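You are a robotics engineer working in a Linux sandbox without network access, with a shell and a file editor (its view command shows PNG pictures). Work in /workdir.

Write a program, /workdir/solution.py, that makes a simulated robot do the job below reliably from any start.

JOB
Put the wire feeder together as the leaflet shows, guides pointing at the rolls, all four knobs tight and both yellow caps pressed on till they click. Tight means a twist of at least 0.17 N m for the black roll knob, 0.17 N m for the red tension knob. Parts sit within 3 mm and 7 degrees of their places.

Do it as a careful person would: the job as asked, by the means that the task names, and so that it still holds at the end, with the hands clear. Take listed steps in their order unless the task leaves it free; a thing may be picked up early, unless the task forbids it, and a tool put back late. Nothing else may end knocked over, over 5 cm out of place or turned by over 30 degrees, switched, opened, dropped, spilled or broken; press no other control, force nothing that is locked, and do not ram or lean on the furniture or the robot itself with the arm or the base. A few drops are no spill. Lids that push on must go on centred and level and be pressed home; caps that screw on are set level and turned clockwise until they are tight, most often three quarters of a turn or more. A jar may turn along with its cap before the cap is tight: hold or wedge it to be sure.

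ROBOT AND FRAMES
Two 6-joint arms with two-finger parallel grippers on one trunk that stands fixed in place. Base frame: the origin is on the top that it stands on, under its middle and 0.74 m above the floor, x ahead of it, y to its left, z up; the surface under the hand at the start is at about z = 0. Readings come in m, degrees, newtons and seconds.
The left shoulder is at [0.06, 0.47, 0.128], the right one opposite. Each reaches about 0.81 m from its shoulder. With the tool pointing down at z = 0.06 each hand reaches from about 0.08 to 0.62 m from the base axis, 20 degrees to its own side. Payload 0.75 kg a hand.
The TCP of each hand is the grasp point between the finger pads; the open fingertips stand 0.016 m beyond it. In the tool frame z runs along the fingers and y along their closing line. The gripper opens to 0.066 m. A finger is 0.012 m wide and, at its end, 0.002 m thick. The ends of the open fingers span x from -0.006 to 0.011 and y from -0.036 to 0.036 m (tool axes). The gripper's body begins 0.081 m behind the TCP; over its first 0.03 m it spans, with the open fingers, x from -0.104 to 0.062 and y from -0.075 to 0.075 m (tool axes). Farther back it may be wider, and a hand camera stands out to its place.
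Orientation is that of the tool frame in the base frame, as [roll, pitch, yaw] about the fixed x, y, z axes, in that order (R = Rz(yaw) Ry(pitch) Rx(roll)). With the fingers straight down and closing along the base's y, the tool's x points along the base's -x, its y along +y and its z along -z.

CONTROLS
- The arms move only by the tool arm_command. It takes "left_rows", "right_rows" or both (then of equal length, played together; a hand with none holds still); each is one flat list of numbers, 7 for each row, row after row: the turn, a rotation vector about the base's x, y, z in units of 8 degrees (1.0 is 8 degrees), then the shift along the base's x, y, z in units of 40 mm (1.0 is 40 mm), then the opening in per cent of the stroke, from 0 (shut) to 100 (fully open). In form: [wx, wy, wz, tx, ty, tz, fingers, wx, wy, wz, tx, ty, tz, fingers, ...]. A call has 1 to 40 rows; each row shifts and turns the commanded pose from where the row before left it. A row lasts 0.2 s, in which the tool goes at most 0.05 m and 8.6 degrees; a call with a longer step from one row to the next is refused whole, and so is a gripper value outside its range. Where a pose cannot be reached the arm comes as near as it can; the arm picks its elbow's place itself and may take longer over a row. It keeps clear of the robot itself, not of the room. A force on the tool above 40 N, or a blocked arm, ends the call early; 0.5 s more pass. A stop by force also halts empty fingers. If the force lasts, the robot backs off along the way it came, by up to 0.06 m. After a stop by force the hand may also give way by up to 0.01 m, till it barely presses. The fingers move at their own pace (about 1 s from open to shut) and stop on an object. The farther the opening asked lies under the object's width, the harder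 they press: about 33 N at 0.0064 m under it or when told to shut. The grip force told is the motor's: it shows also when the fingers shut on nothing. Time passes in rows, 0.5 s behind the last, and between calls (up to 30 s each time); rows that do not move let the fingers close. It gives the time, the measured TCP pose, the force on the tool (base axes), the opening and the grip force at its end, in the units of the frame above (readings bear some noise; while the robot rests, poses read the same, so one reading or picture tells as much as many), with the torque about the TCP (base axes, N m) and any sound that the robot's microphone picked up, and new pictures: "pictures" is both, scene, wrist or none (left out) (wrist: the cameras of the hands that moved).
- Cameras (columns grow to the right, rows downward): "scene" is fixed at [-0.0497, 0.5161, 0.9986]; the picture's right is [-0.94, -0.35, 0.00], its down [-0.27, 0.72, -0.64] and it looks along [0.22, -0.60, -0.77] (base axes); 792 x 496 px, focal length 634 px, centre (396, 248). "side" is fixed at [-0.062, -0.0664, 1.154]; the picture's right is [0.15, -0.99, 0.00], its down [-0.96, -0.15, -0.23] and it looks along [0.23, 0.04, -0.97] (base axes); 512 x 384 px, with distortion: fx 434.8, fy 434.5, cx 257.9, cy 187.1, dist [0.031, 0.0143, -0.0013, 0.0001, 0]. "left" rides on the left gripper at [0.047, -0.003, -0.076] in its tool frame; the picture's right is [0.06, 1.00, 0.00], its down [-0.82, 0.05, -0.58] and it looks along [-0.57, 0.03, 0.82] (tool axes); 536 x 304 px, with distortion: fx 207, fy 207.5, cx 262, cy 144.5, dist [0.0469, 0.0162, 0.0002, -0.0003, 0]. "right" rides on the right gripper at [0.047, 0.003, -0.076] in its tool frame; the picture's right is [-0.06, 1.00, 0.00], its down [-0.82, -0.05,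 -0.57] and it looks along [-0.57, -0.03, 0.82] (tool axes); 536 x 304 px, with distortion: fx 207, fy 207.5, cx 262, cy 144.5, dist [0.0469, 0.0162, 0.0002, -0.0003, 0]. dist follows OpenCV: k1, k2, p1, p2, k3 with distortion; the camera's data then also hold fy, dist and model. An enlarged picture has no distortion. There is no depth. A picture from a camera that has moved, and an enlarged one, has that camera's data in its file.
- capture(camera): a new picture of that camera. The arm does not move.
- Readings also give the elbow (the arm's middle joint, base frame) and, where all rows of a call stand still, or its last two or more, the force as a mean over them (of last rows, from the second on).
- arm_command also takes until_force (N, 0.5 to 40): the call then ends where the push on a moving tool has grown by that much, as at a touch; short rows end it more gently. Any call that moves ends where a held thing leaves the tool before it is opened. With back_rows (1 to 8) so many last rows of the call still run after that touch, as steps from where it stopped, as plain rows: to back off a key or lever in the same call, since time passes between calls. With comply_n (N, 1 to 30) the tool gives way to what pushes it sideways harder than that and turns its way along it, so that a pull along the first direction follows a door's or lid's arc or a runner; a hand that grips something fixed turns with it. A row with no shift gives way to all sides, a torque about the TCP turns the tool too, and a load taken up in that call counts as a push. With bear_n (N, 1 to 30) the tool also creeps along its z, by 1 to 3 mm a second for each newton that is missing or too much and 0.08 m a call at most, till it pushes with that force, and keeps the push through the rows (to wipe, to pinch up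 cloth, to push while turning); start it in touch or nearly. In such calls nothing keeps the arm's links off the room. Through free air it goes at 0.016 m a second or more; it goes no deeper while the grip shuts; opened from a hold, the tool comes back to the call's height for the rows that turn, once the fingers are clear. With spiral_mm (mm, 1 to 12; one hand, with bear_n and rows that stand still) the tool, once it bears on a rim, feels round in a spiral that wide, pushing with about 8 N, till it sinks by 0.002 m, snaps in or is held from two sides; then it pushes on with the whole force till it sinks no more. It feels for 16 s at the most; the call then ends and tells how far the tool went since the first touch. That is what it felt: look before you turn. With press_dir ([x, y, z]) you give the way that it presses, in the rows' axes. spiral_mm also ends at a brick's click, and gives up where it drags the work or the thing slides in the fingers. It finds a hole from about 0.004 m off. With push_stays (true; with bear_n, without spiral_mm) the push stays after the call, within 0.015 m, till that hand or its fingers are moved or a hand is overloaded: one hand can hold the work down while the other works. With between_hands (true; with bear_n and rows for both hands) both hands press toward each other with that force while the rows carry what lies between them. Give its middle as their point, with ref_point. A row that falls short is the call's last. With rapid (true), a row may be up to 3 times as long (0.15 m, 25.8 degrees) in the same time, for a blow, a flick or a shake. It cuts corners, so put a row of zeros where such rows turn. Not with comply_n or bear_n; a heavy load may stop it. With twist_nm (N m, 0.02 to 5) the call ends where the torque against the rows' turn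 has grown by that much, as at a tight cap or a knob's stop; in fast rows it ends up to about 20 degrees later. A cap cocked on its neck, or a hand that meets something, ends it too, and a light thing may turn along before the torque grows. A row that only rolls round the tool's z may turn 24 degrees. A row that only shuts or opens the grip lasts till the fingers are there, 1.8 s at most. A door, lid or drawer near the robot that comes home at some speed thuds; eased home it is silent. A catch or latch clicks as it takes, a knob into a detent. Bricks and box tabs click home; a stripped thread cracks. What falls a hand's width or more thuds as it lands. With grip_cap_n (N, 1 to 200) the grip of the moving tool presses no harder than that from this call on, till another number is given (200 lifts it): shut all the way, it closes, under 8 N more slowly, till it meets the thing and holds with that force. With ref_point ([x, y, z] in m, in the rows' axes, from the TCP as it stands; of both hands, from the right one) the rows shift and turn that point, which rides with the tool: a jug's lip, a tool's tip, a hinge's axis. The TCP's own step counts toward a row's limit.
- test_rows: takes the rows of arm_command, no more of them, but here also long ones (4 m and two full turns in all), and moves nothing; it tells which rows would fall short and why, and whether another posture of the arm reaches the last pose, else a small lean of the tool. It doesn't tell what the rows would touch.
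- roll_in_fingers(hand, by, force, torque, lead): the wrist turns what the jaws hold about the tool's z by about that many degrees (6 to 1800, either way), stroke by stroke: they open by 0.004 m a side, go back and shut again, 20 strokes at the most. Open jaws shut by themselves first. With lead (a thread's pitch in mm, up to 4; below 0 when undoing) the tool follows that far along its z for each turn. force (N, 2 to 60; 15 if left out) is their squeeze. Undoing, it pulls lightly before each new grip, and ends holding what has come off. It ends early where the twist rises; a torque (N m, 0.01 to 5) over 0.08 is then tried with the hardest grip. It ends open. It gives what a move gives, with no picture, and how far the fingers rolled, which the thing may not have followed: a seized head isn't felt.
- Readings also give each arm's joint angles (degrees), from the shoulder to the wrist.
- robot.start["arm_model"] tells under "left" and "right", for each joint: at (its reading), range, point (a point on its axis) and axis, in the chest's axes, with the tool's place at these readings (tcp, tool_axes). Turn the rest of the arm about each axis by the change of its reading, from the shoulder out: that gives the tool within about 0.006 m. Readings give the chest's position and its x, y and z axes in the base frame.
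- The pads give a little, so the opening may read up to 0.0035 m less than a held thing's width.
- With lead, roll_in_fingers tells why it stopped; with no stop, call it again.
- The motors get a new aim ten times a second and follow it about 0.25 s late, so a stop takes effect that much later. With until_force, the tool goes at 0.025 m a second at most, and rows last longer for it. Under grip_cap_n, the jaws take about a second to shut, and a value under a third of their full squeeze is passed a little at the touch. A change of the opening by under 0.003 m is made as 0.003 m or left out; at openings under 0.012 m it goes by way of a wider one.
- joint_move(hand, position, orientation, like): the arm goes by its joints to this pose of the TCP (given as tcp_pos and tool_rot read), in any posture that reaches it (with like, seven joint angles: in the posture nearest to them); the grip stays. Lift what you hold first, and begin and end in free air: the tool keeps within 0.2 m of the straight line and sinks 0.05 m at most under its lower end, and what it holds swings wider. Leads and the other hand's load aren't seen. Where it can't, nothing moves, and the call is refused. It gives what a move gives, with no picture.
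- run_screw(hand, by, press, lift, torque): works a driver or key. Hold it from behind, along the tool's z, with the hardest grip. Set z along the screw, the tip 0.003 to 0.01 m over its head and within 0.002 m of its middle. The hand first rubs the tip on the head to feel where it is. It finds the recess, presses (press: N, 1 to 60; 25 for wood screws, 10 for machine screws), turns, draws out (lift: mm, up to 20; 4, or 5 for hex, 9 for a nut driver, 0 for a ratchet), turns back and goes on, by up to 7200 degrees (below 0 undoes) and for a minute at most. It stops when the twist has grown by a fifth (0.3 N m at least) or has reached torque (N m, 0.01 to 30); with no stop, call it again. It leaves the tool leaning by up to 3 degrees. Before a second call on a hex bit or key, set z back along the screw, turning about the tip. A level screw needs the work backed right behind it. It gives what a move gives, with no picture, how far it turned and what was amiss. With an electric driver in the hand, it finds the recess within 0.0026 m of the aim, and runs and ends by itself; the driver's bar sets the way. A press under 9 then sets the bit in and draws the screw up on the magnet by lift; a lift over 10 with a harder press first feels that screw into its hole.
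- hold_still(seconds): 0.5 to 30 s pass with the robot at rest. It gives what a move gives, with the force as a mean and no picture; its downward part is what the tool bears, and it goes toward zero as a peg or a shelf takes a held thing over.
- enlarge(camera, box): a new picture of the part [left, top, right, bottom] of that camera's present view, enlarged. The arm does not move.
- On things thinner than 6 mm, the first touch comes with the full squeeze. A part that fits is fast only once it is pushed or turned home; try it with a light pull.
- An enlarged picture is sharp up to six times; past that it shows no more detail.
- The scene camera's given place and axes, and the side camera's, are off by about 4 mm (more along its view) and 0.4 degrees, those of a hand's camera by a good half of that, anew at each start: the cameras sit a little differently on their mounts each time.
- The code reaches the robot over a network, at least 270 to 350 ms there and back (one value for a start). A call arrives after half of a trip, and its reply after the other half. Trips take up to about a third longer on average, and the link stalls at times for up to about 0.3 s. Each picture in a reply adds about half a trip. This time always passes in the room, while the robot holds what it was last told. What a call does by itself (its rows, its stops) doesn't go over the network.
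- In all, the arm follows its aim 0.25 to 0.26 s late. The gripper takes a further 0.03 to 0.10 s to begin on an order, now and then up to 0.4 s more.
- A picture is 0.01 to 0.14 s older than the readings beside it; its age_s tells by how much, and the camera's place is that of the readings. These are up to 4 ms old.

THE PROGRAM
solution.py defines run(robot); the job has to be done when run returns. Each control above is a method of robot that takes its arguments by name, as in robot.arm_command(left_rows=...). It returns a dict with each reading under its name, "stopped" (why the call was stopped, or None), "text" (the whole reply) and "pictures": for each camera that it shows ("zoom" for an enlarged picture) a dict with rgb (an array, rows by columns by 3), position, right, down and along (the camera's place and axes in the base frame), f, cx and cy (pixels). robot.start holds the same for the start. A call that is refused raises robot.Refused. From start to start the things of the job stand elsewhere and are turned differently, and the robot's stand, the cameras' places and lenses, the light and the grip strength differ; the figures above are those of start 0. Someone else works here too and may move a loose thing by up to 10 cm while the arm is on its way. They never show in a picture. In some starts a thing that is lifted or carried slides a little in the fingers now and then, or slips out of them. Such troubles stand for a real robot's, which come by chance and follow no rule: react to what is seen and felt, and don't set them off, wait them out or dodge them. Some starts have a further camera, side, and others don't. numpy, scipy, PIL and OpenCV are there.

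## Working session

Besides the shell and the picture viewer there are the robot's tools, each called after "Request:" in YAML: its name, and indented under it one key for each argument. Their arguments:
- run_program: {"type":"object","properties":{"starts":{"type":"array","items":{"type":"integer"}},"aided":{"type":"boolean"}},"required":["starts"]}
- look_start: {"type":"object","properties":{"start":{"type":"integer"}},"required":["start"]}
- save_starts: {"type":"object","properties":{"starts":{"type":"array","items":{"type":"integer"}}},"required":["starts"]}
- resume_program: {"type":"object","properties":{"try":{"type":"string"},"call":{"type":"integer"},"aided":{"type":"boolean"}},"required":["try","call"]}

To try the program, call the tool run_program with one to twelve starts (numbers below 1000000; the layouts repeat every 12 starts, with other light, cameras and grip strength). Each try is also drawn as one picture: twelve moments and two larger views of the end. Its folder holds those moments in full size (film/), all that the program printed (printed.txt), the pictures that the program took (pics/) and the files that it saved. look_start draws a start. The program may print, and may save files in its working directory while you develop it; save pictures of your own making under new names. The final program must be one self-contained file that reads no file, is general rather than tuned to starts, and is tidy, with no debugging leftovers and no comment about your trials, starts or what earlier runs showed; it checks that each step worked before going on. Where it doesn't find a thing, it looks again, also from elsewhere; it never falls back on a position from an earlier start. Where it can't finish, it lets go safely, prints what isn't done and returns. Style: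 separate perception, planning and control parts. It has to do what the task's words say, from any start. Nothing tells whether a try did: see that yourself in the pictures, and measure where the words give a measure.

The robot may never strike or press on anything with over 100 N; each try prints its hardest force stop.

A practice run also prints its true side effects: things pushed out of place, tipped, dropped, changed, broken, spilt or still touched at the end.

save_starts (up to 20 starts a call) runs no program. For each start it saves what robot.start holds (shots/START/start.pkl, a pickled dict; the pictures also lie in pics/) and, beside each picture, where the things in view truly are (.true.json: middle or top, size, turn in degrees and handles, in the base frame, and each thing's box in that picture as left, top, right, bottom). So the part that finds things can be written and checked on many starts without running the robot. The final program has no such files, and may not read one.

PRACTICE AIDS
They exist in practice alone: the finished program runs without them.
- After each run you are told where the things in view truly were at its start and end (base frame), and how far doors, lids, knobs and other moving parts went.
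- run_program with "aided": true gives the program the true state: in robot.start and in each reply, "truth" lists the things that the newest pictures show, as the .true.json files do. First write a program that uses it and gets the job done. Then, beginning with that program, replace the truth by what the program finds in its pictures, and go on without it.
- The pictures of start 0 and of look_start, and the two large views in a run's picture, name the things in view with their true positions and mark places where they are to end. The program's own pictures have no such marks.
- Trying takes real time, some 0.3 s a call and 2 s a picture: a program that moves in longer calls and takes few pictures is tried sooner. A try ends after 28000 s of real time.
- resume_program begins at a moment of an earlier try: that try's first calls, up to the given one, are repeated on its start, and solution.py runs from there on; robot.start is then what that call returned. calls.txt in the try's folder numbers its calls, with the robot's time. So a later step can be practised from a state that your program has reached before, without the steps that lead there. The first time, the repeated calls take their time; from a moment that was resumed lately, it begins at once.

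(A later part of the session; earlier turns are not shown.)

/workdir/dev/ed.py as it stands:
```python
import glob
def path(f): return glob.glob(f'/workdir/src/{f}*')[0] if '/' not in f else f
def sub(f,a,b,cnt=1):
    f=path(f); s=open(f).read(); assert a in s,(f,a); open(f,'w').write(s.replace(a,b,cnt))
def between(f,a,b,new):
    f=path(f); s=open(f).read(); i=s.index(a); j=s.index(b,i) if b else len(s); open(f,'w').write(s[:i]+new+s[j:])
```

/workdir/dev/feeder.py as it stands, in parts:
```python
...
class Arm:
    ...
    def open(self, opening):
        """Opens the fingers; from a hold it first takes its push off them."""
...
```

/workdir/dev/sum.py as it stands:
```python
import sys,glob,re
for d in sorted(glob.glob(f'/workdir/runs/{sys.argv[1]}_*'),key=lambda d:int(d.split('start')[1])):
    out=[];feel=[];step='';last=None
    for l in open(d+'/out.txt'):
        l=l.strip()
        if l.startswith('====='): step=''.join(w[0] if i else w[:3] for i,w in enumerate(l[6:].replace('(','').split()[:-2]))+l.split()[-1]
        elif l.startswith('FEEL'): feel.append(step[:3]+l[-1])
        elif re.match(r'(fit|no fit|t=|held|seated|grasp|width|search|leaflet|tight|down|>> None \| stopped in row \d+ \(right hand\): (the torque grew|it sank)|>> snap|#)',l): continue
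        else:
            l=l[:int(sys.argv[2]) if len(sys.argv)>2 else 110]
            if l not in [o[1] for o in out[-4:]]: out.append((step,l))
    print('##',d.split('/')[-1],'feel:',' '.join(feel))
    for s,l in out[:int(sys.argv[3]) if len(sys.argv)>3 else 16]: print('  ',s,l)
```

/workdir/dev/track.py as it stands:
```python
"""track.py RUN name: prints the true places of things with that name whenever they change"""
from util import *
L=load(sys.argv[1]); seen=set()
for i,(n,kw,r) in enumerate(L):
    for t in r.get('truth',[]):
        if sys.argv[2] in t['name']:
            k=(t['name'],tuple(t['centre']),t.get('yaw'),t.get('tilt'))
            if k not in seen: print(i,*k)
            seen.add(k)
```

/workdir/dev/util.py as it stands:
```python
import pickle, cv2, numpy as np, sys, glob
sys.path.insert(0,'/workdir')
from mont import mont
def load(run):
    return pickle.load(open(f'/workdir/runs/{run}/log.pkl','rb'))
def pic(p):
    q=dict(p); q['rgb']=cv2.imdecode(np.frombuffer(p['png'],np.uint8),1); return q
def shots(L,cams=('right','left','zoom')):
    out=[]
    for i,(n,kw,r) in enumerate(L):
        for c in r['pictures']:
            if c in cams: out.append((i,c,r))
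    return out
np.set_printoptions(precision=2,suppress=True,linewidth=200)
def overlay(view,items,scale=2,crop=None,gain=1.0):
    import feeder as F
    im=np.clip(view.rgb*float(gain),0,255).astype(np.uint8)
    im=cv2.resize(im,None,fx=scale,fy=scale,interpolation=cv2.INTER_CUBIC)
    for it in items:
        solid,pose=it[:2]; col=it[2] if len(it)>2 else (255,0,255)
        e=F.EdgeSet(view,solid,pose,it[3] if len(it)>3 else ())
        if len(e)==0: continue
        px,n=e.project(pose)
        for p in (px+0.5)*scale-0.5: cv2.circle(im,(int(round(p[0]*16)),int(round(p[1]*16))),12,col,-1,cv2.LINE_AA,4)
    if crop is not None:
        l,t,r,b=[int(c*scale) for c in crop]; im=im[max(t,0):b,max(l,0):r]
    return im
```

Request:
run_program:
  starts: [12,13,14,15,16,17,18,19,20,21,22,23]
  aided: true

```text
start 12: the program ran to its end; ended at 1909 s after 739 calls; force stops 0; side effects: none; picture: runs/013_start12/film.png
truly, at the start (base frame, m): blue wire guide middle [0.105, -0.026, 0.015], turned 4.0 degrees; white wire guide middle [0.278, -0.018, 0.015], turned -138.0 degrees; brass wire guide middle [0.373, -0.097, 0.015], turned -128.0 degrees; drive roll middle [0.108, 0.111, 0.007], turned -129.0 degrees; pressure arm middle [0.25, -0.394, 0.012], turned -123.0 degrees; drive roll middle [0.276, 0.113, 0.007], turned 174.0 degrees; pressure arm middle [0.111, -0.181, 0.012], turned -45.0 degrees; black roll knob middle [0.4, -0.007, 0.009], turned -164.0 degrees; red tension knob middle [0.169, -0.375, 0.016], turned -176.0 degrees; yellow pivot cap middle [0.257, -0.491, 0.008], turned -100.0 degrees; black roll knob middle [0.296, 0.062, 0.009], turned -92.0 degrees; red tension knob middle [0.34, -0.372, 0.016], turned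 -142.0 degrees; yellow pivot cap middle [0.396, -0.406, 0.008], turned -100.0 degrees; leaflet middle [0.559, 0.34, 0.133], turned -90.0 degrees; brass retaining cap middle [0.31, 0.49, 0.016], turned -90.0 degrees; copper nozzle middle [0.22, 0.49, 0.023], turned -90.0 degrees
truly, at the end (base frame, m): blue wire guide middle [0.27, -0.08, 0.042], turned -90.0 degrees; white wire guide middle [0.27, -0.17, 0.042], turned -90.0 degrees; brass wire guide middle [0.27, -0.261, 0.042], turned 90.0 degrees; drive roll middle [0.25, -0.125, 0.048], turned -179.0 degrees; pressure arm middle [0.299, -0.216, 0.047], turned -89.0 degrees; drive roll middle [0.25, -0.215, 0.048], turned -177.0 degrees; pressure arm middle [0.299, -0.125, 0.047], turned -91.0 degrees; black roll knob middle [0.25, -0.125, 0.064], turned 168.0 degrees; red tension knob middle [0.316, -0.241, 0.069], turned 170.0 degrees; yellow pivot cap middle [0.316, -0.189, 0.061], turned 134.0 degrees; black roll knob middle [0.25, -0.215, 0.064], turned 165.0 degrees; red tension knob middle [0.316, -0.099, 0.069], turned 160.0 degrees; yellow pivot cap middle [0.316, -0.151, 0.061], turned -57.0 degrees; leaflet middle [0.559, 0.34, 0.133], turned -90.0 degrees; brass retaining cap middle [0.31, 0.49, 0.016], turned -90.0 degrees; copper nozzle middle [0.22, 0.49, 0.023], turned -90.0 degrees
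real time 2633 cpu 90 calls 740

start 13: the program ran to its end; ended at 1138 s after 557 calls; force stops 0; side effects: none; picture: runs/013_start13/film.png
truly, at the start (base frame, m): blue wire guide middle [0.08, -0.061, 0.015], turned 1.0 degrees; white wire guide middle [0.309, 0.022, 0.015], turned -101.0 degrees; brass wire guide middle [0.347, 0.017, 0.015], turned -88.0 degrees; drive roll middle [0.157, -0.014, 0.007], turned -99.0 degrees; pressure arm middle [0.132, -0.308, 0.012], turned -6.0 degrees; drive roll middle [0.239, 0.11, 0.007], turned 79.0 degrees; pressure arm middle [0.438, -0.312, 0.012], turned 144.0 degrees; black roll knob middle [0.388, -0.065, 0.009], turned 113.0 degrees; red tension knob middle [0.034, -0.335, 0.016], turned -101.0 degrees; yellow pivot cap middle [0.323, -0.344, 0.008], turned 55.0 degrees; black roll knob middle [0.461, -0.014, 0.009], turned 34.0 degrees; red tension knob middle [0.198, -0.469, 0.016], turned -54.0 degrees; yellow pivot cap middle [0.314, -0.46, 0.008], turned 92.0 degrees; brass retaining cap middle [0.31, 0.49, 0.016], turned -90.0 degrees; leaflet middle [0.559, 0.34, 0.133], turned -90.0 degrees; copper nozzle middle [0.22, 0.49, 0.023], turned -90.0 degrees
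truly, at the end (base frame, m): blue wire guide middle [0.27, -0.08, 0.042], turned -90.0 degrees; white wire guide middle [0.27, -0.17, 0.042], turned -90.0 degrees; brass wire guide middle [0.27, -0.262, 0.042], turned 90.0 degrees; drive roll middle [0.25, -0.125, 0.048], turned -177.0 degrees; pressure arm middle [0.3, -0.125, 0.047], turned -90.0 degrees; drive roll middle [0.25, -0.215, 0.048], turned 91.0 degrees; pressure arm middle [0.299, -0.215, 0.047], turned -90.0 degrees; black roll knob middle [0.25, -0.125, 0.064], turned 79.0 degrees; red tension knob middle [0.316, -0.241, 0.069], turned -172.0 degrees; yellow pivot cap middle [0.316, -0.189, 0.061], turned 57.0 degrees; black roll knob middle [0.25, -0.215, 0.064], turned -19.0 degrees; red tension knob middle [0.316, -0.099, 0.069], turned -22.0 degrees; yellow pivot cap middle [0.316, -0.151, 0.061], turned 138.0 degrees; brass retaining cap middle [0.31, 0.49, 0.016], turned -90.0 degrees; leaflet middle [0.559, 0.34, 0.133], turned -90.0 degrees; copper nozzle middle [0.22, 0.49, 0.023], turned -90.0 degrees
real time 1474 cpu 75 calls 558

start 14: the program ran to its end; ended at 1087 s after 528 calls; force stops 0; side effects: none; picture: runs/013_start14/film.png
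truly, at the start (base frame, m): blue wire guide middle [0.284, 0.108, 0.015], turned 100.0 degrees; white wire guide middle [0.202, -0.001, 0.015], turned -63.0 degrees; brass wire guide middle [0.42, -0.095, 0.015], turned 76.0 degrees; drive roll middle [0.202, 0.096, 0.007], turned 178.0 degrees; pressure arm middle [0.135, -0.327, 0.012], turned 43.0 degrees; drive roll middle [0.387, 0.076, 0.007], turned -79.0 degrees; pressure arm middle [0.417, -0.344, 0.012], turned 122.0 degrees; black roll knob middle [0.381, 0.004, 0.009], turned -61.0 degrees; red tension knob middle [0.269, -0.353, 0.016], turned 16.0 degrees; yellow pivot cap middle [0.333, -0.423, 0.008], turned 135.0 degrees; black roll knob middle [0.416, 0.18, 0.009], turned -52.0 degrees; red tension knob middle [0.247, -0.423, 0.016], turned -77.0 degrees; yellow pivot cap middle [0.45, -0.428, 0.008], turned 27.0 degrees; brass retaining cap middle [0.31, 0.49, 0.016], turned -90.0 degrees; leaflet middle [0.559, 0.34, 0.133], turned -90.0 degrees; copper nozzle middle [0.22, 0.49, 0.023], turned -90.0 degrees
truly, at the end (base frame, m): blue wire guide middle [0.27, -0.08, 0.042], turned -90.0 degrees; white wire guide middle [0.27, -0.17, 0.042], turned -90.0 degrees; brass wire guide middle [0.27, -0.261, 0.042], turned 90.0 degrees; drive roll middle [0.25, -0.125, 0.048], turned 180.0 degrees; pressure arm middle [0.299, -0.215, 0.047], turned -90.0 degrees; drive roll middle [0.25, -0.215, 0.048], turned -180.0 degrees; pressure arm middle [0.3, -0.125, 0.047], turned -90.0 degrees; black roll knob middle [0.25, -0.125, 0.064], turned -78.0 degrees; red tension knob middle [0.316, -0.241, 0.069], turned 16.0 degrees; yellow pivot cap middle [0.316, -0.189, 0.061], turned 179.0 degrees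; black roll knob middle [0.25, -0.215, 0.064], turned 159.0 degrees; red tension knob middle [0.316, -0.099, 0.069], turned -153.0 degrees; yellow pivot cap middle [0.316, -0.151, 0.061], turned 71.0 degrees; brass retaining cap middle [0.31, 0.49, 0.016], turned -90.0 degrees; leaflet middle [0.559, 0.34, 0.133], turned -90.0 degrees; copper nozzle middle [0.22, 0.49, 0.023], turned -90.0 degrees
real time 1413 cpu 68 calls 529

start 15: the program ran to its end; ended at 1056 s after 518 calls; force stops 0; side effects: none; picture: runs/013_start15/film.png
truly, at the start (base frame, m): blue wire guide middle [0.15, -0.065, 0.015], turned 15.0 degrees; white wire guide middle [0.251, 0.048, 0.015], turned -100.0 degrees; brass wire guide middle [0.369, 0.003, 0.015], turned -121.0 degrees; drive roll middle [0.102, 0.084, 0.007], turned 4.0 degrees; pressure arm middle [0.246, -0.41, 0.012], turned -176.0 degrees; drive roll middle [0.194, 0.096, 0.007], turned 62.0 degrees; pressure arm middle [0.438, -0.095, 0.012], turned 12.0 degrees; black roll knob middle [0.329, 0.067, 0.009], turned -37.0 degrees; red tension knob middle [0.089, -0.243, 0.016], turned 155.0 degrees; yellow pivot cap middle [0.483, -0.301, 0.008], turned -74.0 degrees; black roll knob middle [0.447, 0.082, 0.009], turned 11.0 degrees; red tension knob middle [0.432, -0.286, 0.016], turned 38.0 degrees; yellow pivot cap middle [0.341, -0.334, 0.008], turned 131.0 degrees; brass retaining cap middle [0.31, 0.49, 0.016], turned -90.0 degrees; leaflet middle [0.559, 0.34, 0.133], turned -90.0 degrees; copper nozzle middle [0.22, 0.49, 0.023], turned -90.0 degrees
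truly, at the end (base frame, m): blue wire guide middle [0.27, -0.08, 0.042], turned -90.0 degrees; white wire guide middle [0.27, -0.17, 0.042], turned -90.0 degrees; brass wire guide middle [0.27, -0.262, 0.042], turned 90.0 degrees; drive roll middle [0.25, -0.215, 0.048], turned -90.0 degrees; pressure arm middle [0.299, -0.125, 0.047], turned -90.0 degrees; drive roll middle [0.25, -0.125, 0.048], turned -1.0 degrees; pressure arm middle [0.299, -0.215, 0.047], turned -90.0 degrees; black roll knob middle [0.25, -0.125, 0.064], turned -71.0 degrees; red tension knob middle [0.316, -0.099, 0.069], turned 4.0 degrees; yellow pivot cap middle [0.316, -0.151, 0.061], turned -58.0 degrees; black roll knob middle [0.25, -0.215, 0.064], turned -18.0 degrees; red tension knob middle [0.316, -0.241, 0.069], turned 37.0 degrees; yellow pivot cap middle [0.316, -0.189, 0.061], turned 147.0 degrees; brass retaining cap middle [0.31, 0.49, 0.016], turned -90.0 degrees; leaflet middle [0.559, 0.34, 0.133], turned -90.0 degrees; copper nozzle middle [0.22, 0.49, 0.023], turned -90.0 degrees
real time 1334 cpu 66 calls 519

start 16: the program ran to its end; ended at 1034 s after 519 calls; force stops 0; side effects: none; picture: runs/013_start16/film.png
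truly, at the start (base frame, m): blue wire guide middle [0.092, -0.038, 0.015], turned 65.0 degrees; white wire guide middle [0.396, -0.024, 0.015], turned 110.0 degrees; brass wire guide middle [0.457, -0.005, 0.015], turned -6.0 degrees; drive roll middle [0.105, 0.111, 0.007], turned -126.0 degrees; pressure arm middle [0.179, -0.205, 0.012], turned 72.0 degrees; drive roll middle [0.26, 0.113, 0.007], turned -126.0 degrees; pressure arm middle [0.435, -0.273, 0.012], turned -35.0 degrees; black roll knob middle [0.352, 0.09, 0.009], turned 19.0 degrees; red tension knob middle [0.22, -0.337, 0.016], turned -89.0 degrees; yellow pivot cap middle [0.242, -0.438, 0.008], turned -114.0 degrees; black roll knob middle [0.283, 0.045, 0.009], turned -26.0 degrees; red tension knob middle [0.381, -0.455, 0.016], turned 71.0 degrees; yellow pivot cap middle [0.29, -0.411, 0.008], turned 81.0 degrees; leaflet middle [0.559, 0.34, 0.133], turned -90.0 degrees; copper nozzle middle [0.22, 0.49, 0.023], turned -90.0 degrees; new electrode middle [0.335, 0.25, 0.022], turned -90.0 degrees
truly, at the end (base frame, m): blue wire guide middle [0.27, -0.08, 0.042], turned -90.0 degrees; white wire guide middle [0.27, -0.17, 0.042], turned 90.0 degrees; brass wire guide middle [0.27, -0.262, 0.042], turned 90.0 degrees; drive roll middle [0.25, -0.125, 0.048], turned -177.0 degrees; pressure arm middle [0.299, -0.125, 0.047], turned -91.0 degrees; drive roll middle [0.25, -0.215, 0.048], turned -89.0 degrees; pressure arm middle [0.299, -0.215, 0.047], turned -90.0 degrees; black roll knob middle [0.25, -0.215, 0.064], turned -32.0 degrees; red tension knob middle [0.316, -0.241, 0.069], turned -74.0 degrees; yellow pivot cap middle [0.316, -0.151, 0.061], turned -69.0 degrees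; black roll knob middle [0.25, -0.125, 0.064], turned -37.0 degrees; red tension knob middle [0.316, -0.099, 0.069], turned 12.0 degrees; yellow pivot cap middle [0.316, -0.189, 0.061], turned 111.0 degrees; leaflet middle [0.559, 0.34, 0.133], turned -90.0 degrees; copper nozzle middle [0.22, 0.49, 0.023], turned -90.0 degrees; new electrode middle [0.335, 0.25, 0.022], turned -90.0 degrees
real time 1369 cpu 68 calls 520

start 17: the program ran to its end; ended at 1103 s after 533 calls; force stops 0; side effects: none; picture: runs/013_start17/film.png
truly, at the start (base frame, m): blue wire guide middle [0.186, -0.079, 0.015], turned -115.0 degrees; white wire guide middle [0.128, -0.081, 0.015], turned 116.0 degrees; brass wire guide middle [0.389, -0.079, 0.015], turned -95.0 degrees; drive roll middle [0.14, 0.123, 0.007], turned 25.0 degrees; pressure arm middle [0.22, -0.383, 0.012], turned -163.0 degrees; drive roll middle [0.365, 0.003, 0.007], turned -96.0 degrees; pressure arm middle [0.027, -0.278, 0.012], turned -105.0 degrees; black roll knob middle [0.305, 0.014, 0.009], turned -78.0 degrees; red tension knob middle [0.203, -0.483, 0.016], turned 169.0 degrees; yellow pivot cap middle [0.357, -0.34, 0.008], turned -30.0 degrees; black roll knob middle [0.421, 0.102, 0.009], turned 3.0 degrees; red tension knob middle [0.253, -0.479, 0.016], turned 18.0 degrees; yellow pivot cap middle [0.312, -0.335, 0.008], turned -179.0 degrees; brass retaining cap middle [0.31, 0.49, 0.016], turned -90.0 degrees; leaflet middle [0.559, 0.34, 0.133], turned -90.0 degrees; leaflet middle [0.548, -0.28, 0.133], turned -87.0 degrees
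truly, at the end (base frame, m): blue wire guide middle [0.27, -0.08, 0.042], turned -90.0 degrees; white wire guide middle [0.27, -0.17, 0.042], turned 90.0 degrees; brass wire guide middle [0.27, -0.261, 0.042], turned 90.0 degrees; drive roll middle [0.25, -0.125, 0.048], turned 3.0 degrees; pressure arm middle [0.299, -0.215, 0.047], turned -90.0 degrees; drive roll middle [0.25, -0.215, 0.048], turned 0.0 degrees; pressure arm middle [0.3, -0.125, 0.047], turned -90.0 degrees; black roll knob middle [0.25, -0.125, 0.064], turned -122.0 degrees; red tension knob middle [0.316, -0.241, 0.069], turned -177.0 degrees; yellow pivot cap middle [0.316, -0.151, 0.061], turned 17.0 degrees; black roll knob middle [0.25, -0.215, 0.064], turned -135.0 degrees; red tension knob middle [0.316, -0.099, 0.069], turned 30.0 degrees; yellow pivot cap middle [0.316, -0.189, 0.061], turned -178.0 degrees; brass retaining cap middle [0.31, 0.49, 0.016], turned -90.0 degrees; leaflet middle [0.559, 0.34, 0.133], turned -90.0 degrees; leaflet middle [0.548, -0.28, 0.133], turned -87.0 degrees
real time 1465 cpu 72 calls 534

start 18: the program ran to its end; ended at 321 s after 113 calls; force stops 0; side effects: none; picture: runs/013_start18/film.png
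truly, at the start (base frame, m): blue wire guide middle [0.097, 0.046, 0.015], turned -63.0 degrees; white wire guide middle [0.302, -0.039, 0.015], turned -152.0 degrees; brass wire guide middle [0.403, -0.025, 0.015], turned -63.0 degrees; drive roll middle [0.216, 0.126, 0.007], turned -82.0 degrees; pressure arm middle [0.125, -0.235, 0.012], turned 173.0 degrees; drive roll middle [0.281, 0.125, 0.007], turned -60.0 degrees; pressure arm middle [0.023, -0.323, 0.012], turned -37.0 degrees; black roll knob middle [0.326, 0.022, 0.009], turned -124.0 degrees; red tension knob middle [0.369, -0.368, 0.016], turned -34.0 degrees; yellow pivot cap middle [0.253, -0.483, 0.008], turned 53.0 degrees; black roll knob middle [0.394, 0.118, 0.009], turned -75.0 degrees; red tension knob middle [0.268, -0.426, 0.016], turned -30.0 degrees; yellow pivot cap middle [0.295, -0.376, 0.008], turned -135.0 degrees; brass retaining cap middle [0.31, 0.49, 0.016], turned -90.0 degrees; leaflet middle [0.559, 0.34, 0.133], turned -90.0 degrees; copper nozzle middle [0.22, 0.49, 0.023], turned -90.0 degrees
truly, at the end (base frame, m): blue wire guide middle [0.27, -0.08, 0.042], turned -90.0 degrees; white wire guide middle [0.302, -0.04, 0.015], turned -157.0 degrees; brass wire guide middle [0.403, -0.025, 0.015], turned -63.0 degrees; drive roll middle [0.216, 0.126, 0.007], turned -82.0 degrees; pressure arm middle [0.125, -0.235, 0.012], turned 173.0 degrees; drive roll middle [0.281, 0.125, 0.007], turned -60.0 degrees; pressure arm middle [0.023, -0.323, 0.012], turned -37.0 degrees; black roll knob middle [0.326, 0.022, 0.009], turned -124.0 degrees; red tension knob middle [0.369, -0.368, 0.016], turned -34.0 degrees; yellow pivot cap middle [0.253, -0.483, 0.008], turned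 53.0 degrees; black roll knob middle [0.394, 0.118, 0.009], turned -75.0 degrees; red tension knob middle [0.268, -0.426, 0.016], turned -30.0 degrees; yellow pivot cap middle [0.295, -0.376, 0.008], turned -135.0 degrees; brass retaining cap middle [0.31, 0.49, 0.016], turned -90.0 degrees; leaflet middle [0.559, 0.34, 0.133], turned -90.0 degrees; copper nozzle middle [0.22, 0.49, 0.023], turned -90.0 degrees
real time 464 cpu 122 calls 114

start 19: the program ran to its end; ended at 1005 s after 499 calls; force stops 0; side effects: none; picture: runs/013_start19/film.png
truly, at the start (base frame, m): blue wire guide middle [0.11, -0.17, 0.015], turned -16.0 degrees; white wire guide middle [0.206, -0.093, 0.015], turned 85.0 degrees; brass wire guide middle [0.281, -0.048, 0.015], turned -14.0 degrees; drive roll middle [0.115, 0.083, 0.007], turned -19.0 degrees; pressure arm middle [0.253, -0.394, 0.012], turned -172.0 degrees; drive roll middle [0.273, 0.008, 0.007], turned 59.0 degrees; pressure arm middle [0.137, -0.251, 0.012], turned -27.0 degrees; black roll knob middle [0.368, -0.037, 0.009], turned -77.0 degrees; red tension knob middle [-0.002, -0.324, 0.016], turned 28.0 degrees; yellow pivot cap middle [0.266, -0.523, 0.008], turned -109.0 degrees; black roll knob middle [0.387, 0.076, 0.009], turned 20.0 degrees; red tension knob middle [0.368, -0.529, 0.016], turned 37.0 degrees; yellow pivot cap middle [0.379, -0.38, 0.008], turned 164.0 degrees; brass retaining cap middle [0.31, 0.44, 0.016], turned -90.0 degrees; leaflet middle [0.559, 0.29, 0.133], turned -90.0 degrees; copper nozzle middle [0.22, 0.44, 0.023], turned -90.0 degrees
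truly, at the end (base frame, m): blue wire guide middle [0.27, -0.13, 0.042], turned -90.0 degrees; white wire guide middle [0.27, -0.22, 0.042], turned 90.0 degrees; brass wire guide middle [0.27, -0.312, 0.042], turned 90.0 degrees; drive roll middle [0.25, -0.265, 0.048], turned -1.0 degrees; pressure arm middle [0.299, -0.266, 0.047], turned -90.0 degrees; drive roll middle [0.25, -0.175, 0.048], turned -3.0 degrees; pressure arm middle [0.299, -0.175, 0.047], turned -90.0 degrees; black roll knob middle [0.25, -0.175, 0.064], turned -99.0 degrees; red tension knob middle [0.316, -0.291, 0.069], turned -76.0 degrees; yellow pivot cap middle [0.316, -0.201, 0.061], turned -48.0 degrees; black roll knob middle [0.25, -0.265, 0.064], turned -24.0 degrees; red tension knob middle [0.316, -0.149, 0.069], turned 42.0 degrees; yellow pivot cap middle [0.316, -0.239, 0.061], turned -151.0 degrees; brass retaining cap middle [0.31, 0.44, 0.016], turned -90.0 degrees; leaflet middle [0.559, 0.29, 0.133], turned -90.0 degrees; copper nozzle middle [0.22, 0.44, 0.023], turned -90.0 degrees
real time 1286 cpu 70 calls 500

start 20: the program ran to its end; ended at 559 s after 269 calls; force stops 0; side effects: none; picture: runs/013_start20/film.png
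truly, at the start (base frame, m): blue wire guide middle [0.191, -0.056, 0.015], turned 88.0 degrees; white wire guide middle [0.252, -0.014, 0.015], turned 139.0 degrees; brass wire guide middle [0.316, 0.071, 0.015], turned 80.0 degrees; drive roll middle [0.204, 0.073, 0.007], turned -92.0 degrees; pressure arm middle [0.171, -0.146, 0.012], turned 77.0 degrees; drive roll middle [0.374, 0.094, 0.007], turned 25.0 degrees; pressure arm middle [0.207, -0.371, 0.012], turned -102.0 degrees; black roll knob middle [0.378, -0.093, 0.009], turned -113.0 degrees; red tension knob middle [0.279, -0.379, 0.016], turned -138.0 degrees; yellow pivot cap middle [0.274, -0.481, 0.008], turned 123.0 degrees; black roll knob middle [0.475, 0.087, 0.009], turned 18.0 degrees; red tension knob middle [0.362, -0.336, 0.016], turned 109.0 degrees; yellow pivot cap middle [0.34, -0.467, 0.008], turned 100.0 degrees; brass retaining cap middle [0.31, 0.49, 0.016], turned -90.0 degrees; leaflet middle [0.559, 0.34, 0.133], turned -90.0 degrees; copper nozzle middle [0.22, 0.49, 0.023], turned -90.0 degrees
truly, at the end (base frame, m): blue wire guide middle [0.27, -0.08, 0.042], turned -90.0 degrees; white wire guide middle [0.27, -0.17, 0.042], turned 90.0 degrees; brass wire guide middle [0.27, -0.262, 0.042], turned 90.0 degrees; drive roll middle [0.25, -0.125, 0.048], turned -89.0 degrees; pressure arm middle [0.171, -0.146, 0.012], turned 77.0 degrees; drive roll middle [0.25, -0.215, 0.048], turned 89.0 degrees; pressure arm middle [0.207, -0.371, 0.012], turned -102.0 degrees; black roll knob middle [0.25, -0.125, 0.064], turned -111.0 degrees; red tension knob middle [0.279, -0.379, 0.016], turned -138.0 degrees; yellow pivot cap middle [0.274, -0.481, 0.008], turned 123.0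 degrees; black roll knob middle [0.475, 0.087, 0.009], turned 18.0 degrees; red tension knob middle [0.362, -0.336, 0.016], turned 109.0 degrees; yellow pivot cap middle [0.34, -0.467, 0.008], turned 100.0 degrees; brass retaining cap middle [0.31, 0.49, 0.016], turned -90.0 degrees; leaflet middle [0.559, 0.34, 0.133], turned -90.0 degrees; copper nozzle middle [0.22, 0.49, 0.023], turned -90.0 degrees
real time 662 cpu 72 calls 270

start 21: the program ran to its end; ended at 2323 s after 738 calls; force stops 1, the hardest at 49 N; side effects: none; picture: runs/013_start21/film.png
truly, at the start (base frame, m): blue wire guide middle [0.249, 0.011, 0.015], turned -110.0 degrees; white wire guide middle [0.293, 0.014, 0.015], turned -101.0 degrees; brass wire guide middle [0.188, -0.064, 0.015], turned -66.0 degrees; drive roll middle [0.19, 0.063, 0.007], turned -82.0 degrees; pressure arm middle [0.428, -0.368, 0.012], turned 90.0 degrees; drive roll middle [0.257, 0.112, 0.007], turned -146.0 degrees; pressure arm middle [0.257, -0.381, 0.012], turned -144.0 degrees; black roll knob middle [0.386, 0.152, 0.009], turned 177.0 degrees; red tension knob middle [0.161, -0.364, 0.016], turned -155.0 degrees; yellow pivot cap middle [0.265, -0.474, 0.008], turned -111.0 degrees; black roll knob middle [0.374, 0.003, 0.009], turned -109.0 degrees; red tension knob middle [0.354, -0.431, 0.016], turned -121.0 degrees; yellow pivot cap middle [0.429, -0.465, 0.008], turned -143.0 degrees; leaflet middle [0.559, 0.34, 0.133], turned -90.0 degrees; new electrode middle [0.335, 0.25, 0.022], turned -90.0 degrees; burnt electrode middle [0.335, 0.2, 0.022], turned -90.0 degrees
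truly, at the end (base frame, m): blue wire guide middle [0.27, -0.08, 0.042], turned -90.0 degrees; white wire guide middle [0.27, -0.17, 0.042], turned -90.0 degrees; brass wire guide middle [0.27, -0.261, 0.042], turned 90.0 degrees; drive roll middle [0.25, -0.125, 0.048], turned -90.0 degrees; pressure arm middle [0.299, -0.124, 0.047], turned -91.0 degrees; drive roll middle [0.25, -0.215, 0.048], turned 180.0 degrees; pressure arm middle [0.299, -0.216, 0.047], turned -90.0 degrees; black roll knob middle [0.25, -0.215, 0.064], turned 8.0 degrees; red tension knob middle [0.161, -0.364, 0.016], turned -155.0 degrees; yellow pivot cap middle [0.073, -0.173, 0.008], turned 59.0 degrees; black roll knob middle [0.25, -0.125, 0.064], turned -126.0 degrees; red tension knob middle [0.354, -0.431, 0.016], turned -121.0 degrees; yellow pivot cap middle [0.316, -0.151, 0.061], turned -80.0 degrees; leaflet middle [0.559, 0.34, 0.133], turned -90.0 degrees; new electrode middle [0.335, 0.25, 0.022], turned -90.0 degrees; burnt electrode middle [0.335, 0.2, 0.022], turned -90.0 degrees
real time 3359 cpu 107 calls 739

start 22: the program ran to its end; ended at 1015 s after 502 calls; force stops 0; side effects: none; picture: runs/013_start22/film.png
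truly, at the start (base frame, m): blue wire guide middle [0.306, 0.015, 0.015], turned -107.0 degrees; white wire guide middle [0.241, 0.036, 0.015], turned -85.0 degrees; brass wire guide middle [0.444, -0.04, 0.015], turned -50.0 degrees; drive roll middle [0.1, -0.017, 0.007], turned 23.0 degrees; pressure arm middle [0.178, -0.267, 0.012], turned 94.0 degrees; drive roll middle [0.11, 0.055, 0.007], turned 72.0 degrees; pressure arm middle [0.536, -0.403, 0.012], turned 133.0 degrees; black roll knob middle [0.386, -0.042, 0.009], turned -148.0 degrees; red tension knob middle [0.199, -0.427, 0.016], turned -81.0 degrees; yellow pivot cap middle [0.359, -0.35, 0.008], turned -85.0 degrees; black roll knob middle [0.473, 0.028, 0.009], turned -63.0 degrees; red tension knob middle [0.35, -0.418, 0.016], turned 137.0 degrees; yellow pivot cap middle [0.421, -0.391, 0.008], turned 19.0 degrees; brass retaining cap middle [0.31, 0.49, 0.016], turned -90.0 degrees; leaflet middle [0.559, 0.34, 0.133], turned -90.0 degrees; new electrode middle [0.335, 0.25, 0.022], turned -90.0 degrees
truly, at the end (base frame, m): blue wire guide middle [0.27, -0.08, 0.042], turned -90.0 degrees; white wire guide middle [0.27, -0.17, 0.042], turned -90.0 degrees; brass wire guide middle [0.27, -0.261, 0.042], turned 90.0 degrees; drive roll middle [0.25, -0.215, 0.048], turned 90.0 degrees; pressure arm middle [0.3, -0.124, 0.047], turned -91.0 degrees; drive roll middle [0.25, -0.125, 0.048], turned 0.0 degrees; pressure arm middle [0.299, -0.215, 0.047], turned -90.0 degrees; black roll knob middle [0.25, -0.125, 0.064], turned -161.0 degrees; red tension knob middle [0.316, -0.241, 0.069], turned -81.0 degrees; yellow pivot cap middle [0.316, -0.189, 0.061], turned -69.0 degrees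; black roll knob middle [0.25, -0.215, 0.064], turned 162.0 degrees; red tension knob middle [0.316, -0.099, 0.069], turned 144.0 degrees; yellow pivot cap middle [0.316, -0.151, 0.061], turned 51.0 degrees; brass retaining cap middle [0.31, 0.49, 0.016], turned -90.0 degrees; leaflet middle [0.559, 0.34, 0.133], turned -90.0 degrees; new electrode middle [0.335, 0.25, 0.022], turned -90.0 degrees
real time 1346 cpu 61 calls 503

start 23: the program ran to its end; ended at 1056 s after 497 calls; force stops 0; side effects: none; picture: runs/013_start23/film.png
truly, at the start (base frame, m): blue wire guide middle [0.127, 0.114, 0.015], turned 32.0 degrees; white wire guide middle [0.324, -0.017, 0.015], turned -129.0 degrees; brass wire guide middle [0.291, 0.051, 0.015], turned -115.0 degrees; drive roll middle [0.135, -0.014, 0.007], turned -123.0 degrees; pressure arm middle [0.159, -0.126, 0.012], turned -163.0 degrees; drive roll middle [0.24, 0.123, 0.007], turned -112.0 degrees; pressure arm middle [0.11, -0.345, 0.012], turned -71.0 degrees; black roll knob middle [0.424, -0.144, 0.009], turned 161.0 degrees; red tension knob middle [0.15, -0.237, 0.016], turned -164.0 degrees; yellow pivot cap middle [0.381, -0.339, 0.008], turned 122.0 degrees; black roll knob middle [0.311, 0.112, 0.009], turned -95.0 degrees; red tension knob middle [0.214, -0.42, 0.016], turned 122.0 degrees; yellow pivot cap middle [0.301, -0.439, 0.008], turned -50.0 degrees; brass retaining cap middle [0.31, 0.49, 0.016], turned -90.0 degrees; copper nozzle middle [0.22, 0.49, 0.023], turned -90.0 degrees; leaflet middle [0.559, 0.34, 0.133], turned -90.0 degrees
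truly, at the end (base frame, m): blue wire guide middle [0.27, -0.08, 0.042], turned -90.0 degrees; white wire guide middle [0.27, -0.17, 0.042], turned -90.0 degrees; brass wire guide middle [0.27, -0.262, 0.042], turned 90.0 degrees; drive roll middle [0.25, -0.125, 0.048], turned 179.0 degrees; pressure arm middle [0.3, -0.215, 0.047], turned -89.0 degrees; drive roll middle [0.25, -0.215, 0.048], turned -90.0 degrees; pressure arm middle [0.299, -0.125, 0.047], turned -89.0 degrees; black roll knob middle [0.25, -0.125, 0.064], turned 121.0 degrees; red tension knob middle [0.316, -0.241, 0.069], turned 150.0 degrees; yellow pivot cap middle [0.316, -0.189, 0.061], turned 152.0 degrees; black roll knob middle [0.25, -0.215, 0.064], turned -165.0 degrees; red tension knob middle [0.316, -0.099, 0.069], turned 119.0 degrees; yellow pivot cap middle [0.316, -0.151, 0.061], turned -6.0 degrees; brass retaining cap middle [0.31, 0.49, 0.016], turned -90.0 degrees; copper nozzle middle [0.22, 0.49, 0.023], turned -90.0 degrees; leaflet middle [0.559, 0.34, 0.133], turned -90.0 degrees
real time 1356 cpu 64 calls 498
```

```bash
cd /workdir/dev; cp -r ../src ../tmp/src_013; python3 - <<'E'
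from ed import *
sub('/workdir/dev/sum.py',"leaflet|tight|down|","leaflet|tight|down|again|NEW|plate|The feeder is|")
E
python3 sum.py 013 100 12
```

```text
## 013_start12 feel: yel0 yel1 yel2 yel0 yel1 yel2 yel0 yel1 yel2 yel0 yel1 yel2 yel0 yel1 yel2 yel0 yel1 yel2 yel0 yel1 yel2 yel0 yel1 yel2 yel0 yel1 yel2 yel0 yel1 yel2 yel0 yel1 yel2 yel0 yel1 yel2 yel0 yel1 yel2
   yelcis293 set down at [120. -85.   0.] 0.0
   yelcis293 >> None | stopped in row 5 (right hand): the force on the tool changed by as much as was asked; the 
   yelcis293 yellow cap (inlet side): stopped in row 5 (right hand): the force on the tool changed by as much as 
   yelcis293 SETBACK at call 307
   yelcis309 FORGET yellow cap [120.1 -84.2   8. ]
   yelcis309 GONE
   yelcis309 set down at [ 105. -130.    0.] 0.0
   yelcis309 FORGET yellow cap [ 114.9 -135.2    8. ]
   yelcis309 yellow cap (inlet side): the part does not go down onto its seat
   yelcis309 SETBACK at call 405
   yelcis407 set down at [ 120. -130.    0.] 0.0
   yelcis407 FORGET yellow cap [ 119.9 -129.     8. ]
## 013_start13 feel: 
   blarkos200 set down at [195.  20.   0.] 0.0
   preais294 >> None | stopped in row 5 (right hand): the held thing left the tool; the commanded pose is now the
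   preais294 pressure arm (inlet side): the part has slipped out of the fingers
   preais294 SETBACK at call 301
   lasc542 INSPECT red tension knob (inlet side)
   lasc542 INSPECT yellow cap (outlet side)
   lasc542 INSPECT black roll knob (outlet side)
   lasc542 INSPECT black roll knob (inlet side)
   lasc542 INSPECT brass guide (outlet side)
   lasc542 INSPECT white guide (middle)
   lasc542 INSPECT blue guide (inlet side)
## 013_start14 feel: blu0
   driros95 set down at [180.   35.   -0.3] 0.0
   blarkos197 set down at [180.  35.   0.] 0.0
   lasc513 INSPECT red tension knob (inlet side)
   lasc513 INSPECT yellow cap (outlet side)
   lasc513 INSPECT black roll knob (outlet side)
   lasc513 INSPECT black roll knob (inlet side)
   lasc513 INSPECT brass guide (outlet side)
   lasc513 INSPECT white guide (middle)
   lasc513 INSPECT blue guide (inlet side)
## 013_start15 feel: bra0
    FORGET yellow cap [366.1  11.8   8. ]
   blarkos198 FORGET drive roll [290.  206.4   6.8]
   blarkos198 set down at [180.  35.   0.] 0.0
   redtkos437 INSPECT brass guide (outlet side)
   lasc505 INSPECT red tension knob (inlet side)
   lasc505 INSPECT yellow cap (outlet side)
   lasc505 INSPECT black roll knob (outlet side)
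   lasc505 INSPECT black roll knob (inlet side)
   lasc505 INSPECT brass guide (outlet side)
   lasc505 INSPECT blue guide (inlet side)
## 013_start16 feel: pre0
   bragos53 set down at [132.8 -56.3   0. ] 0.0
   blarkos191 set down at [195.  20.   0.] 0.0
   redtkos431 FORGET red tension knob [ 229.1 -336.3   16. ]
   redtkos431 GONE
   lasc504 INSPECT red tension knob (inlet side)
   lasc504 INSPECT yellow cap (outlet side)
   lasc504 INSPECT black roll knob (outlet side)
   lasc504 INSPECT black roll knob (inlet side)
   lasc504 INSPECT brass guide (outlet side)
   lasc504 INSPECT white guide (middle)
   lasc504 INSPECT blue guide (inlet side)
## 013_start17 feel: red0
   blugis18 set down at [  30. -126.    0.] 0.0
   blugis18 FORGET black roll knob [239.8 218.4   9. ]
   blarkos201 set down at [165.  35.   0.] 0.0
   redtkos450 INSPECT brass guide (outlet side)
   lasc520 INSPECT red tension knob (inlet side)
   lasc520 INSPECT yellow cap (outlet side)
   lasc520 INSPECT black roll knob (outlet side)
   lasc520 INSPECT black roll knob (inlet side)
   lasc520 INSPECT brass guide (outlet side)
   lasc520 INSPECT blue guide (inlet side)
## 013_start18 feel: 
    FORGET black roll knob [217.6 121.5   9. ]
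   whigm37 white guide (middle): the fingers did not get down beside the part
   whigm37 SETBACK at call 41
   whigm45 NO GRASP [310.4 -43.7  14.9] 0.0
   whigm45 NO GRASP [310.2 -44.   14.9] 0.0
   whigm45 white guide (middle): no such part was found where the hand can take it
   whigm45 SETBACK at call 47
   whigm50 NO GRASP [310.3 -44.1  14.9] 0.0
   whigm50 NO GRASP [309.9 -43.9  14.9] 0.0
   whigm50 SETBACK at call 60
   whigm63 NO GRASP [310.  -43.7  14.9] 0.0
   whigm63 NO GRASP [310.8 -43.8  14.9] 0.0
## 013_start19 feel: 
   whigm36 set down at [150. -25.   0.] 0.0
   blarkos200 set down at [300. -10.   0.] 0.0
   redtkos419 INSPECT brass guide (outlet side)
   lasc484 INSPECT red tension knob (inlet side)
   lasc484 INSPECT yellow cap (outlet side)
   lasc484 INSPECT black roll knob (outlet side)
   lasc484 INSPECT black roll knob (inlet side)
   lasc484 INSPECT brass guide (outlet side)
   lasc484 INSPECT white guide (middle)
   lasc484 INSPECT blue guide (inlet side)
## 013_start20 feel: blu0
   blugis20 set down at [  47.  -133.4    0. ] 0.0
   driros116 set down at [165.   35.   -0.3] 0.0
   blarkos223 NO GRASP [460.4 103.2   9. ] 0.0
   blarkos223 NO GRASP [458.3 101.8   9. ] 0.0
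   blarkos223 black roll knob (outlet side): no such part was found where the hand can take it
   blarkos223 SETBACK at call 229
   blarkos232 NO GRASP [458.5 101.6   9. ] 0.0
   blarkos232 NO GRASP [456.2  97.7  12.3] 90.0
   blarkos232 SETBACK at call 238
   blarkos241 NO GRASP [453.5  98.3  12.3] 90.0
   blarkos241 NO GRASP [455.4  98.2  12.3] 90.0
   blarkos241 black roll knob (outlet side): no such part was found where the hand can take it
## 013_start21 feel: yel0 yel1 yel2 yel0 yel1 yel2 yel0 yel1 yel2 yel0 yel1 yel2 yel0 yel1 yel2 yel0 yel1 yel2 yel0 yel1 yel2 yel0 yel1 yel2 yel0 yel1 yel2 yel0 yel1 yel2 yel0 yel1 yel2 yel0 yel1 yel2 yel0 yel1 yel2 yel0 yel1 yel2 yel0 yel1 yel2 yel0 yel1 yel2 yel0 yel1 yel2 yel0 yel1 yel2 yel0 yel1 yel2 yel0 yel1 yel2 yel0 yel1 yel2 yel0 yel1 yel2 yel0 yel1 yel2 yel0 yel1 yel2 yel0 yel1 yel2 yel0 yel1 yel2 yel0 yel1 yel2 yel0 yel1 yel2
   bragos55 set down at [133.7 -37.8   0. ] 0.0
   blarkos197 set down at [180.  20.   0.] 0.0
   yelcis316 set down at [ 120. -145.    0.] 0.0
   yelcis316 >> None | stopped in row 5 (right hand): the force on the tool changed by as much as was asked; the 
   yelcis316 yellow cap (inlet side): stopped in row 5 (right hand): the force on the tool changed by as much as 
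   yelcis316 SETBACK at call 330
   yelcis332 >> None | stopped in row 6 (right hand): the force on the tool changed by as much as was asked; the 
   yelcis332 yellow cap (inlet side): stopped in row 6 (right hand): the force on the tool changed by as much as 
   yelcis332 SETBACK at call 337
   yelcis339 set down at [ 124.  -151.9    7.7] 90.0
   yelcis339 FORGET yellow cap [ 120.7 -145.7    7.7]
   yelcos385 yellow cap (outlet side): the part does not go down onto its seat
## 013_start22 feel: dri0
   blarkos181 set down at [ 450. -130.    0.] 0.0
   redtkos405 red tension knob (outlet side): the fingers did not get down beside the part
   redtkos405 SETBACK at call 418
   lasc491 INSPECT red tension knob (inlet side)
   lasc491 INSPECT yellow cap (outlet side)
   lasc491 INSPECT black roll knob (outlet side)
   lasc491 INSPECT brass guide (outlet side)
   lasc491 INSPECT white guide (middle)
## 013_start23 feel: bra0 dri0
   blarkos177 set down at [195.  20.   0.] 0.0
   yelcos312 set down at [ 405. -370.    0.] 0.0
   lasc484 INSPECT red tension knob (inlet side)
   lasc484 INSPECT yellow cap (outlet side)
   lasc484 INSPECT black roll knob (outlet side)
   lasc484 INSPECT black roll knob (inlet side)
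   lasc484 INSPECT brass guide (outlet side)
   lasc484 INSPECT blue guide (inlet side)
```

```bash
cd /workdir/dev; cat > seg.py <<'E'
"""seg.py RUN call [n]: prints out.txt from the step that begins at that call"""
import sys,re
ls=open(f'/workdir/runs/{sys.argv[1]}/out.txt').read().splitlines()
i=next((k for k,l in enumerate(ls) if l.startswith('=====') and l.endswith(' '+sys.argv[2])),0)
skip=sys.argv[4] if len(sys.argv)>4 else r'fit |again|seated'
out=[l for l in ls[i:] if not re.match(r'\s*('+skip+')',l)]
a,b=(map(int,sys.argv[3].split(':')) if ':' in sys.argv[3] else (0,int(sys.argv[3])))
print('\n'.join(re.sub(r'\s+',' ',l)[:150] for l in out[a:b]))
E
python3 seg.py 013_start12 293 42; python3 track.py 013_start12 yellow | awk '$1>290 && $1<335'; python3 seg.py 013_start21 316 16; python3 seg.py 013_start23 312 14
```

```text
===== yellow cap (inlet side) call 293
 no fit 0.0 0
 grasp [ 257.5 -487.3 20.5] lean 0 q [ -5. -20.7 144.6 -1.2 56.1 -49.3] open 40.0 cost 0.16
 t=612.8 miss [ 0. 0.2 -0.3] [-1.9 -0.9 -0.4] F [0.5 0.4 2.3]
 t=615.1 miss [0.2 0. 0.2] [ 1.1 -0.8 -0.6] F [0.4 0. 1.9]
 width 15.0 33.1
 t=618.7 miss [-0.1 -0.4 0.1] [3. 0.3 1.8] F [ 0.7 0. -3.6]
 no fit 0.0 0
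 held 0.62 102 [0.1 0.1 0. ] [-0.1 -0. 0.4] -0.0
 held 0.71 78 [-0.4 69.3 0. ] [19.2 1.5 -2.8] FAR 0.1
 set down at [120. -85. 0.] 0.0
 held 0.4 148 [ 0.2 10.7 -0. ] [ 3.9 -0.9 -5.8] FAR 0.12
 t=633.4 miss [-0.3 -0.3 0.1] [-0.2 0.5 1.8] F [-1.5 -1.8 7.1]
 >> None | stopped in row 5 (right hand): the force on the tool changed by as much as was asked; the commanded pose now lies on the row's line, as far
yellow cap (inlet side): stopped in row 5 (right hand): the force on the tool changed by as much as was asked; the commanded pose now lies on the row'
 SETBACK at call 307
 t=638.4 miss [ 0. 0.7 -0.2] [-0.1 -0.1 -1.1] F [-1. 2.4 -3.3]
 held 0.27 97 [-0. -1.2 0. ] [ 0.7 0.1 -1.2] 0.03
===== yellow cap (inlet side) call 309
 set down at [120. -85. 0.] 0.0
 held 0.33 97 [ 0. -3.5 -0. ] [5.4 0.8 3. ] 0.03
 t=643.5 miss [-0.2 -0.3 0.2] [-0.3 -0.7 -1.6] F [1. 0.5 0. ]
 t=645.3 miss [ 0.1 0.3 -0.3] [0.3 0.6 1.6] F [ 0.4 -4.5 5.8]
 down [0.1 0.8 5.6]
 t=652.1 miss [0. 0.3 0.2] [-0.3 1.6 -2.7] F [-1.2 3. -3.4]
 FORGET yellow cap [120.1 -84.2 8. ]
 GONE
 search ['yellow cap']
 NEW yellow cap 0.29 1.0 0.9 0.61 [ 104. -127.7 8. ] 0
 grasp [ 104.6 -129. 20.5] lean 0 q [ 82.5 5.9 116. -1.1 58. 143.2] open 40.0 cost 0.15
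 t=670.7 miss [ 0.1 -0.1 0. ] [ 0.9 -0. 0.5] F [-0.2 0.7 2.4]
 t=672.9 miss [ 0. -0. 0.1] [0.9 0.3 0.4] F [1.2 0.2 2. ]
 width 14.7 32.9
 t=676.4 miss [-0.2 0.1 0. ] [ 0.2 0.9 -0.5] F [ 0.4 0. -4. ]
 held 0.49 79 [ 0.2 39.2 0.1] [ 3.6 0.2 -1.7] FAR 0.16
 set down at [ 105. -130. 0.] 0.0
 held 0.7 101 [ 0.1 51.5 0. ] [ 2.1 -0.1 -5. ] FAR 0.18
 t=684.5 miss [-3.3 19.8 -4.6] [13.7 -4.6 8.8] F [ 1.4 -2.6 1.4]
 t=685.7 miss [-3.3 19.8 -4.6] [13.6 -4.4 11.8] F [ 1. -2.7 0.9]
 t=687.0 miss [-3.2 19.8 -4.5] [13.5 -4.2 23.8] F [ 0.7 -2.8 0.9]
 t=688.4 miss [-3.2 19.8 -4.6] [13.4 -4.1 23.8] F [ 1.8 -3.1 1.3]
 t=689.6 miss [-3.2 19.3 -4.7] [ 13.5 -4.8 -10.7] F [ 0.7 -2.6 1.4]
298 yellow pivot cap (0.257, -0.491, 0.008) -101.0 0
299 yellow pivot cap (0.26, -0.491, 0.052) -100.0 0
301 yellow pivot cap (0.318, -0.154, 0.1) -56.0 0
303 yellow pivot cap (0.126, -0.088, 0.062) -89.0 70
304 yellow pivot cap (0.126, -0.087, 0.062) -89.0 70
305 yellow pivot cap (0.126, -0.085, 0.043) -75.0 80
306 yellow pivot cap (0.125, -0.084, 0.044) -73.0 81
307 yellow pivot cap (0.125, -0.085, 0.043) -74.0 81
308 yellow pivot cap (0.125, -0.085, 0.092) -75.0 80
310 yellow pivot cap (0.128, -0.086, 0.065) -77.0 79
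311 yellow pivot cap (0.129, -0.086, 0.065) -77.0 79
312 yellow pivot cap (0.128, -0.086, 0.045) -84.0 75
313 yellow pivot cap (0.128, -0.085, 0.033) -85.0 75
316 yellow pivot cap (0.106, -0.129, 0.008) -158.0 90
328 yellow pivot cap (0.107, -0.13, 0.008) -151.0 91
329 yellow pivot cap (0.107, -0.129, 0.049) -151.0 91
330 yellow pivot cap (0.107, -0.129, 0.05) -151.0 91
331 yellow pivot cap (0.106, -0.131, 0.048) -68.0 52
333 yellow pivot cap (0.119, -0.138, 0.03) -62.0 20
334 yellow pivot cap (0.119, -0.137, 0.031) -62.0 20
===== yellow cap (inlet side) call 316
 no fit 0.0 0
 grasp [ 272.8 -467. 20.5] lean 0 q [ 0.4 -17.4 142.2 -2.5 57.1 -42. ] open 40.0 cost 0.15
 t=684.2 miss [ 0. 0.9 -0.2] [-0.8 -0.3 -1.2] F [ 0.5 -0.5 1.6]
 t=686.5 miss [0.1 0. 0.4] [ 1. -0. -0.4] F [0.8 0.1 2.9]
 width 14.6 33.1
 t=690.4 miss [ 0. -0.6 -0. ] [3. 0.2 2. ] F [-0.8 0.4 -2.4]
 no fit 0.0 0
 held 0.59 99 [-0.1 0.1 -0. ] [-0. -0. -0.5] -0.0
 held 0.63 93 [-0.3 70.1 0. ] [18. 1.4 -2.2] FAR 0.08
 set down at [ 120. -145. 0.] 0.0
 held 0.43 98 [ 0.1 5.4 -0. ] [ 4.3 -0.8 -4.4] -0.06
 t=706.5 miss [-0.3 0.3 -0.2] [ 1.1 -0.5 -2. ] F [0.1 0.6 1.8]
 >> None | stopped in row 5 (right hand): the force on the tool changed by as much as was asked; the commanded pose now lies on the row's line, as far
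yellow cap (inlet side): stopped in row 5 (right hand): the force on the tool changed by as much as was asked; the commanded pose now lies on the row'
 SETBACK at call 330
===== yellow cap (outlet side) call 312
 grasp [ 383. -340.3 20.5] lean 0 q [ 21.4 6.4 115.3 2.1 58.4 -71.6] open 40.0 cost 0.25
 t=681.9 miss [ 0.3 0.1 -0. ] [-1.3 0.4 -2.5] F [0.4 0.5 2.7]
 t=684.2 miss [-0.2 0.1 0.1] [0.2 0.9 0.6] F [ 0.2 -0.2 2.5]
 width 14.8 27.8
 t=688.0 miss [-0.2 0.1 -0.1] [2.9 0.4 0.3] F [ 0.2 -0.3 -3.7]
 no fit 0.0 1
 held 0.56 106 [ -0. -18.5 0. ] [-9.4 -0.8 6.9] FAR 0.08
 set down at [ 405. -370. 0.] 0.0
 no fit 0.0 0
 held 0.62 104 [-0.2 -2.7 0. ] [ 1.3 0.7 -2.2] -0.01
 t=693.9 miss [ 0.1 -0.1 0.3] [-0.7 -0.4 -0.3] F [1.1 1.1 2.6]
 t=696.0 miss [-0.2 0.2 -0. ] [-0.2 0.3 -0.2] F [1.3 1.2 2.5]
 down [-0.3 0.2 -4.5]
```

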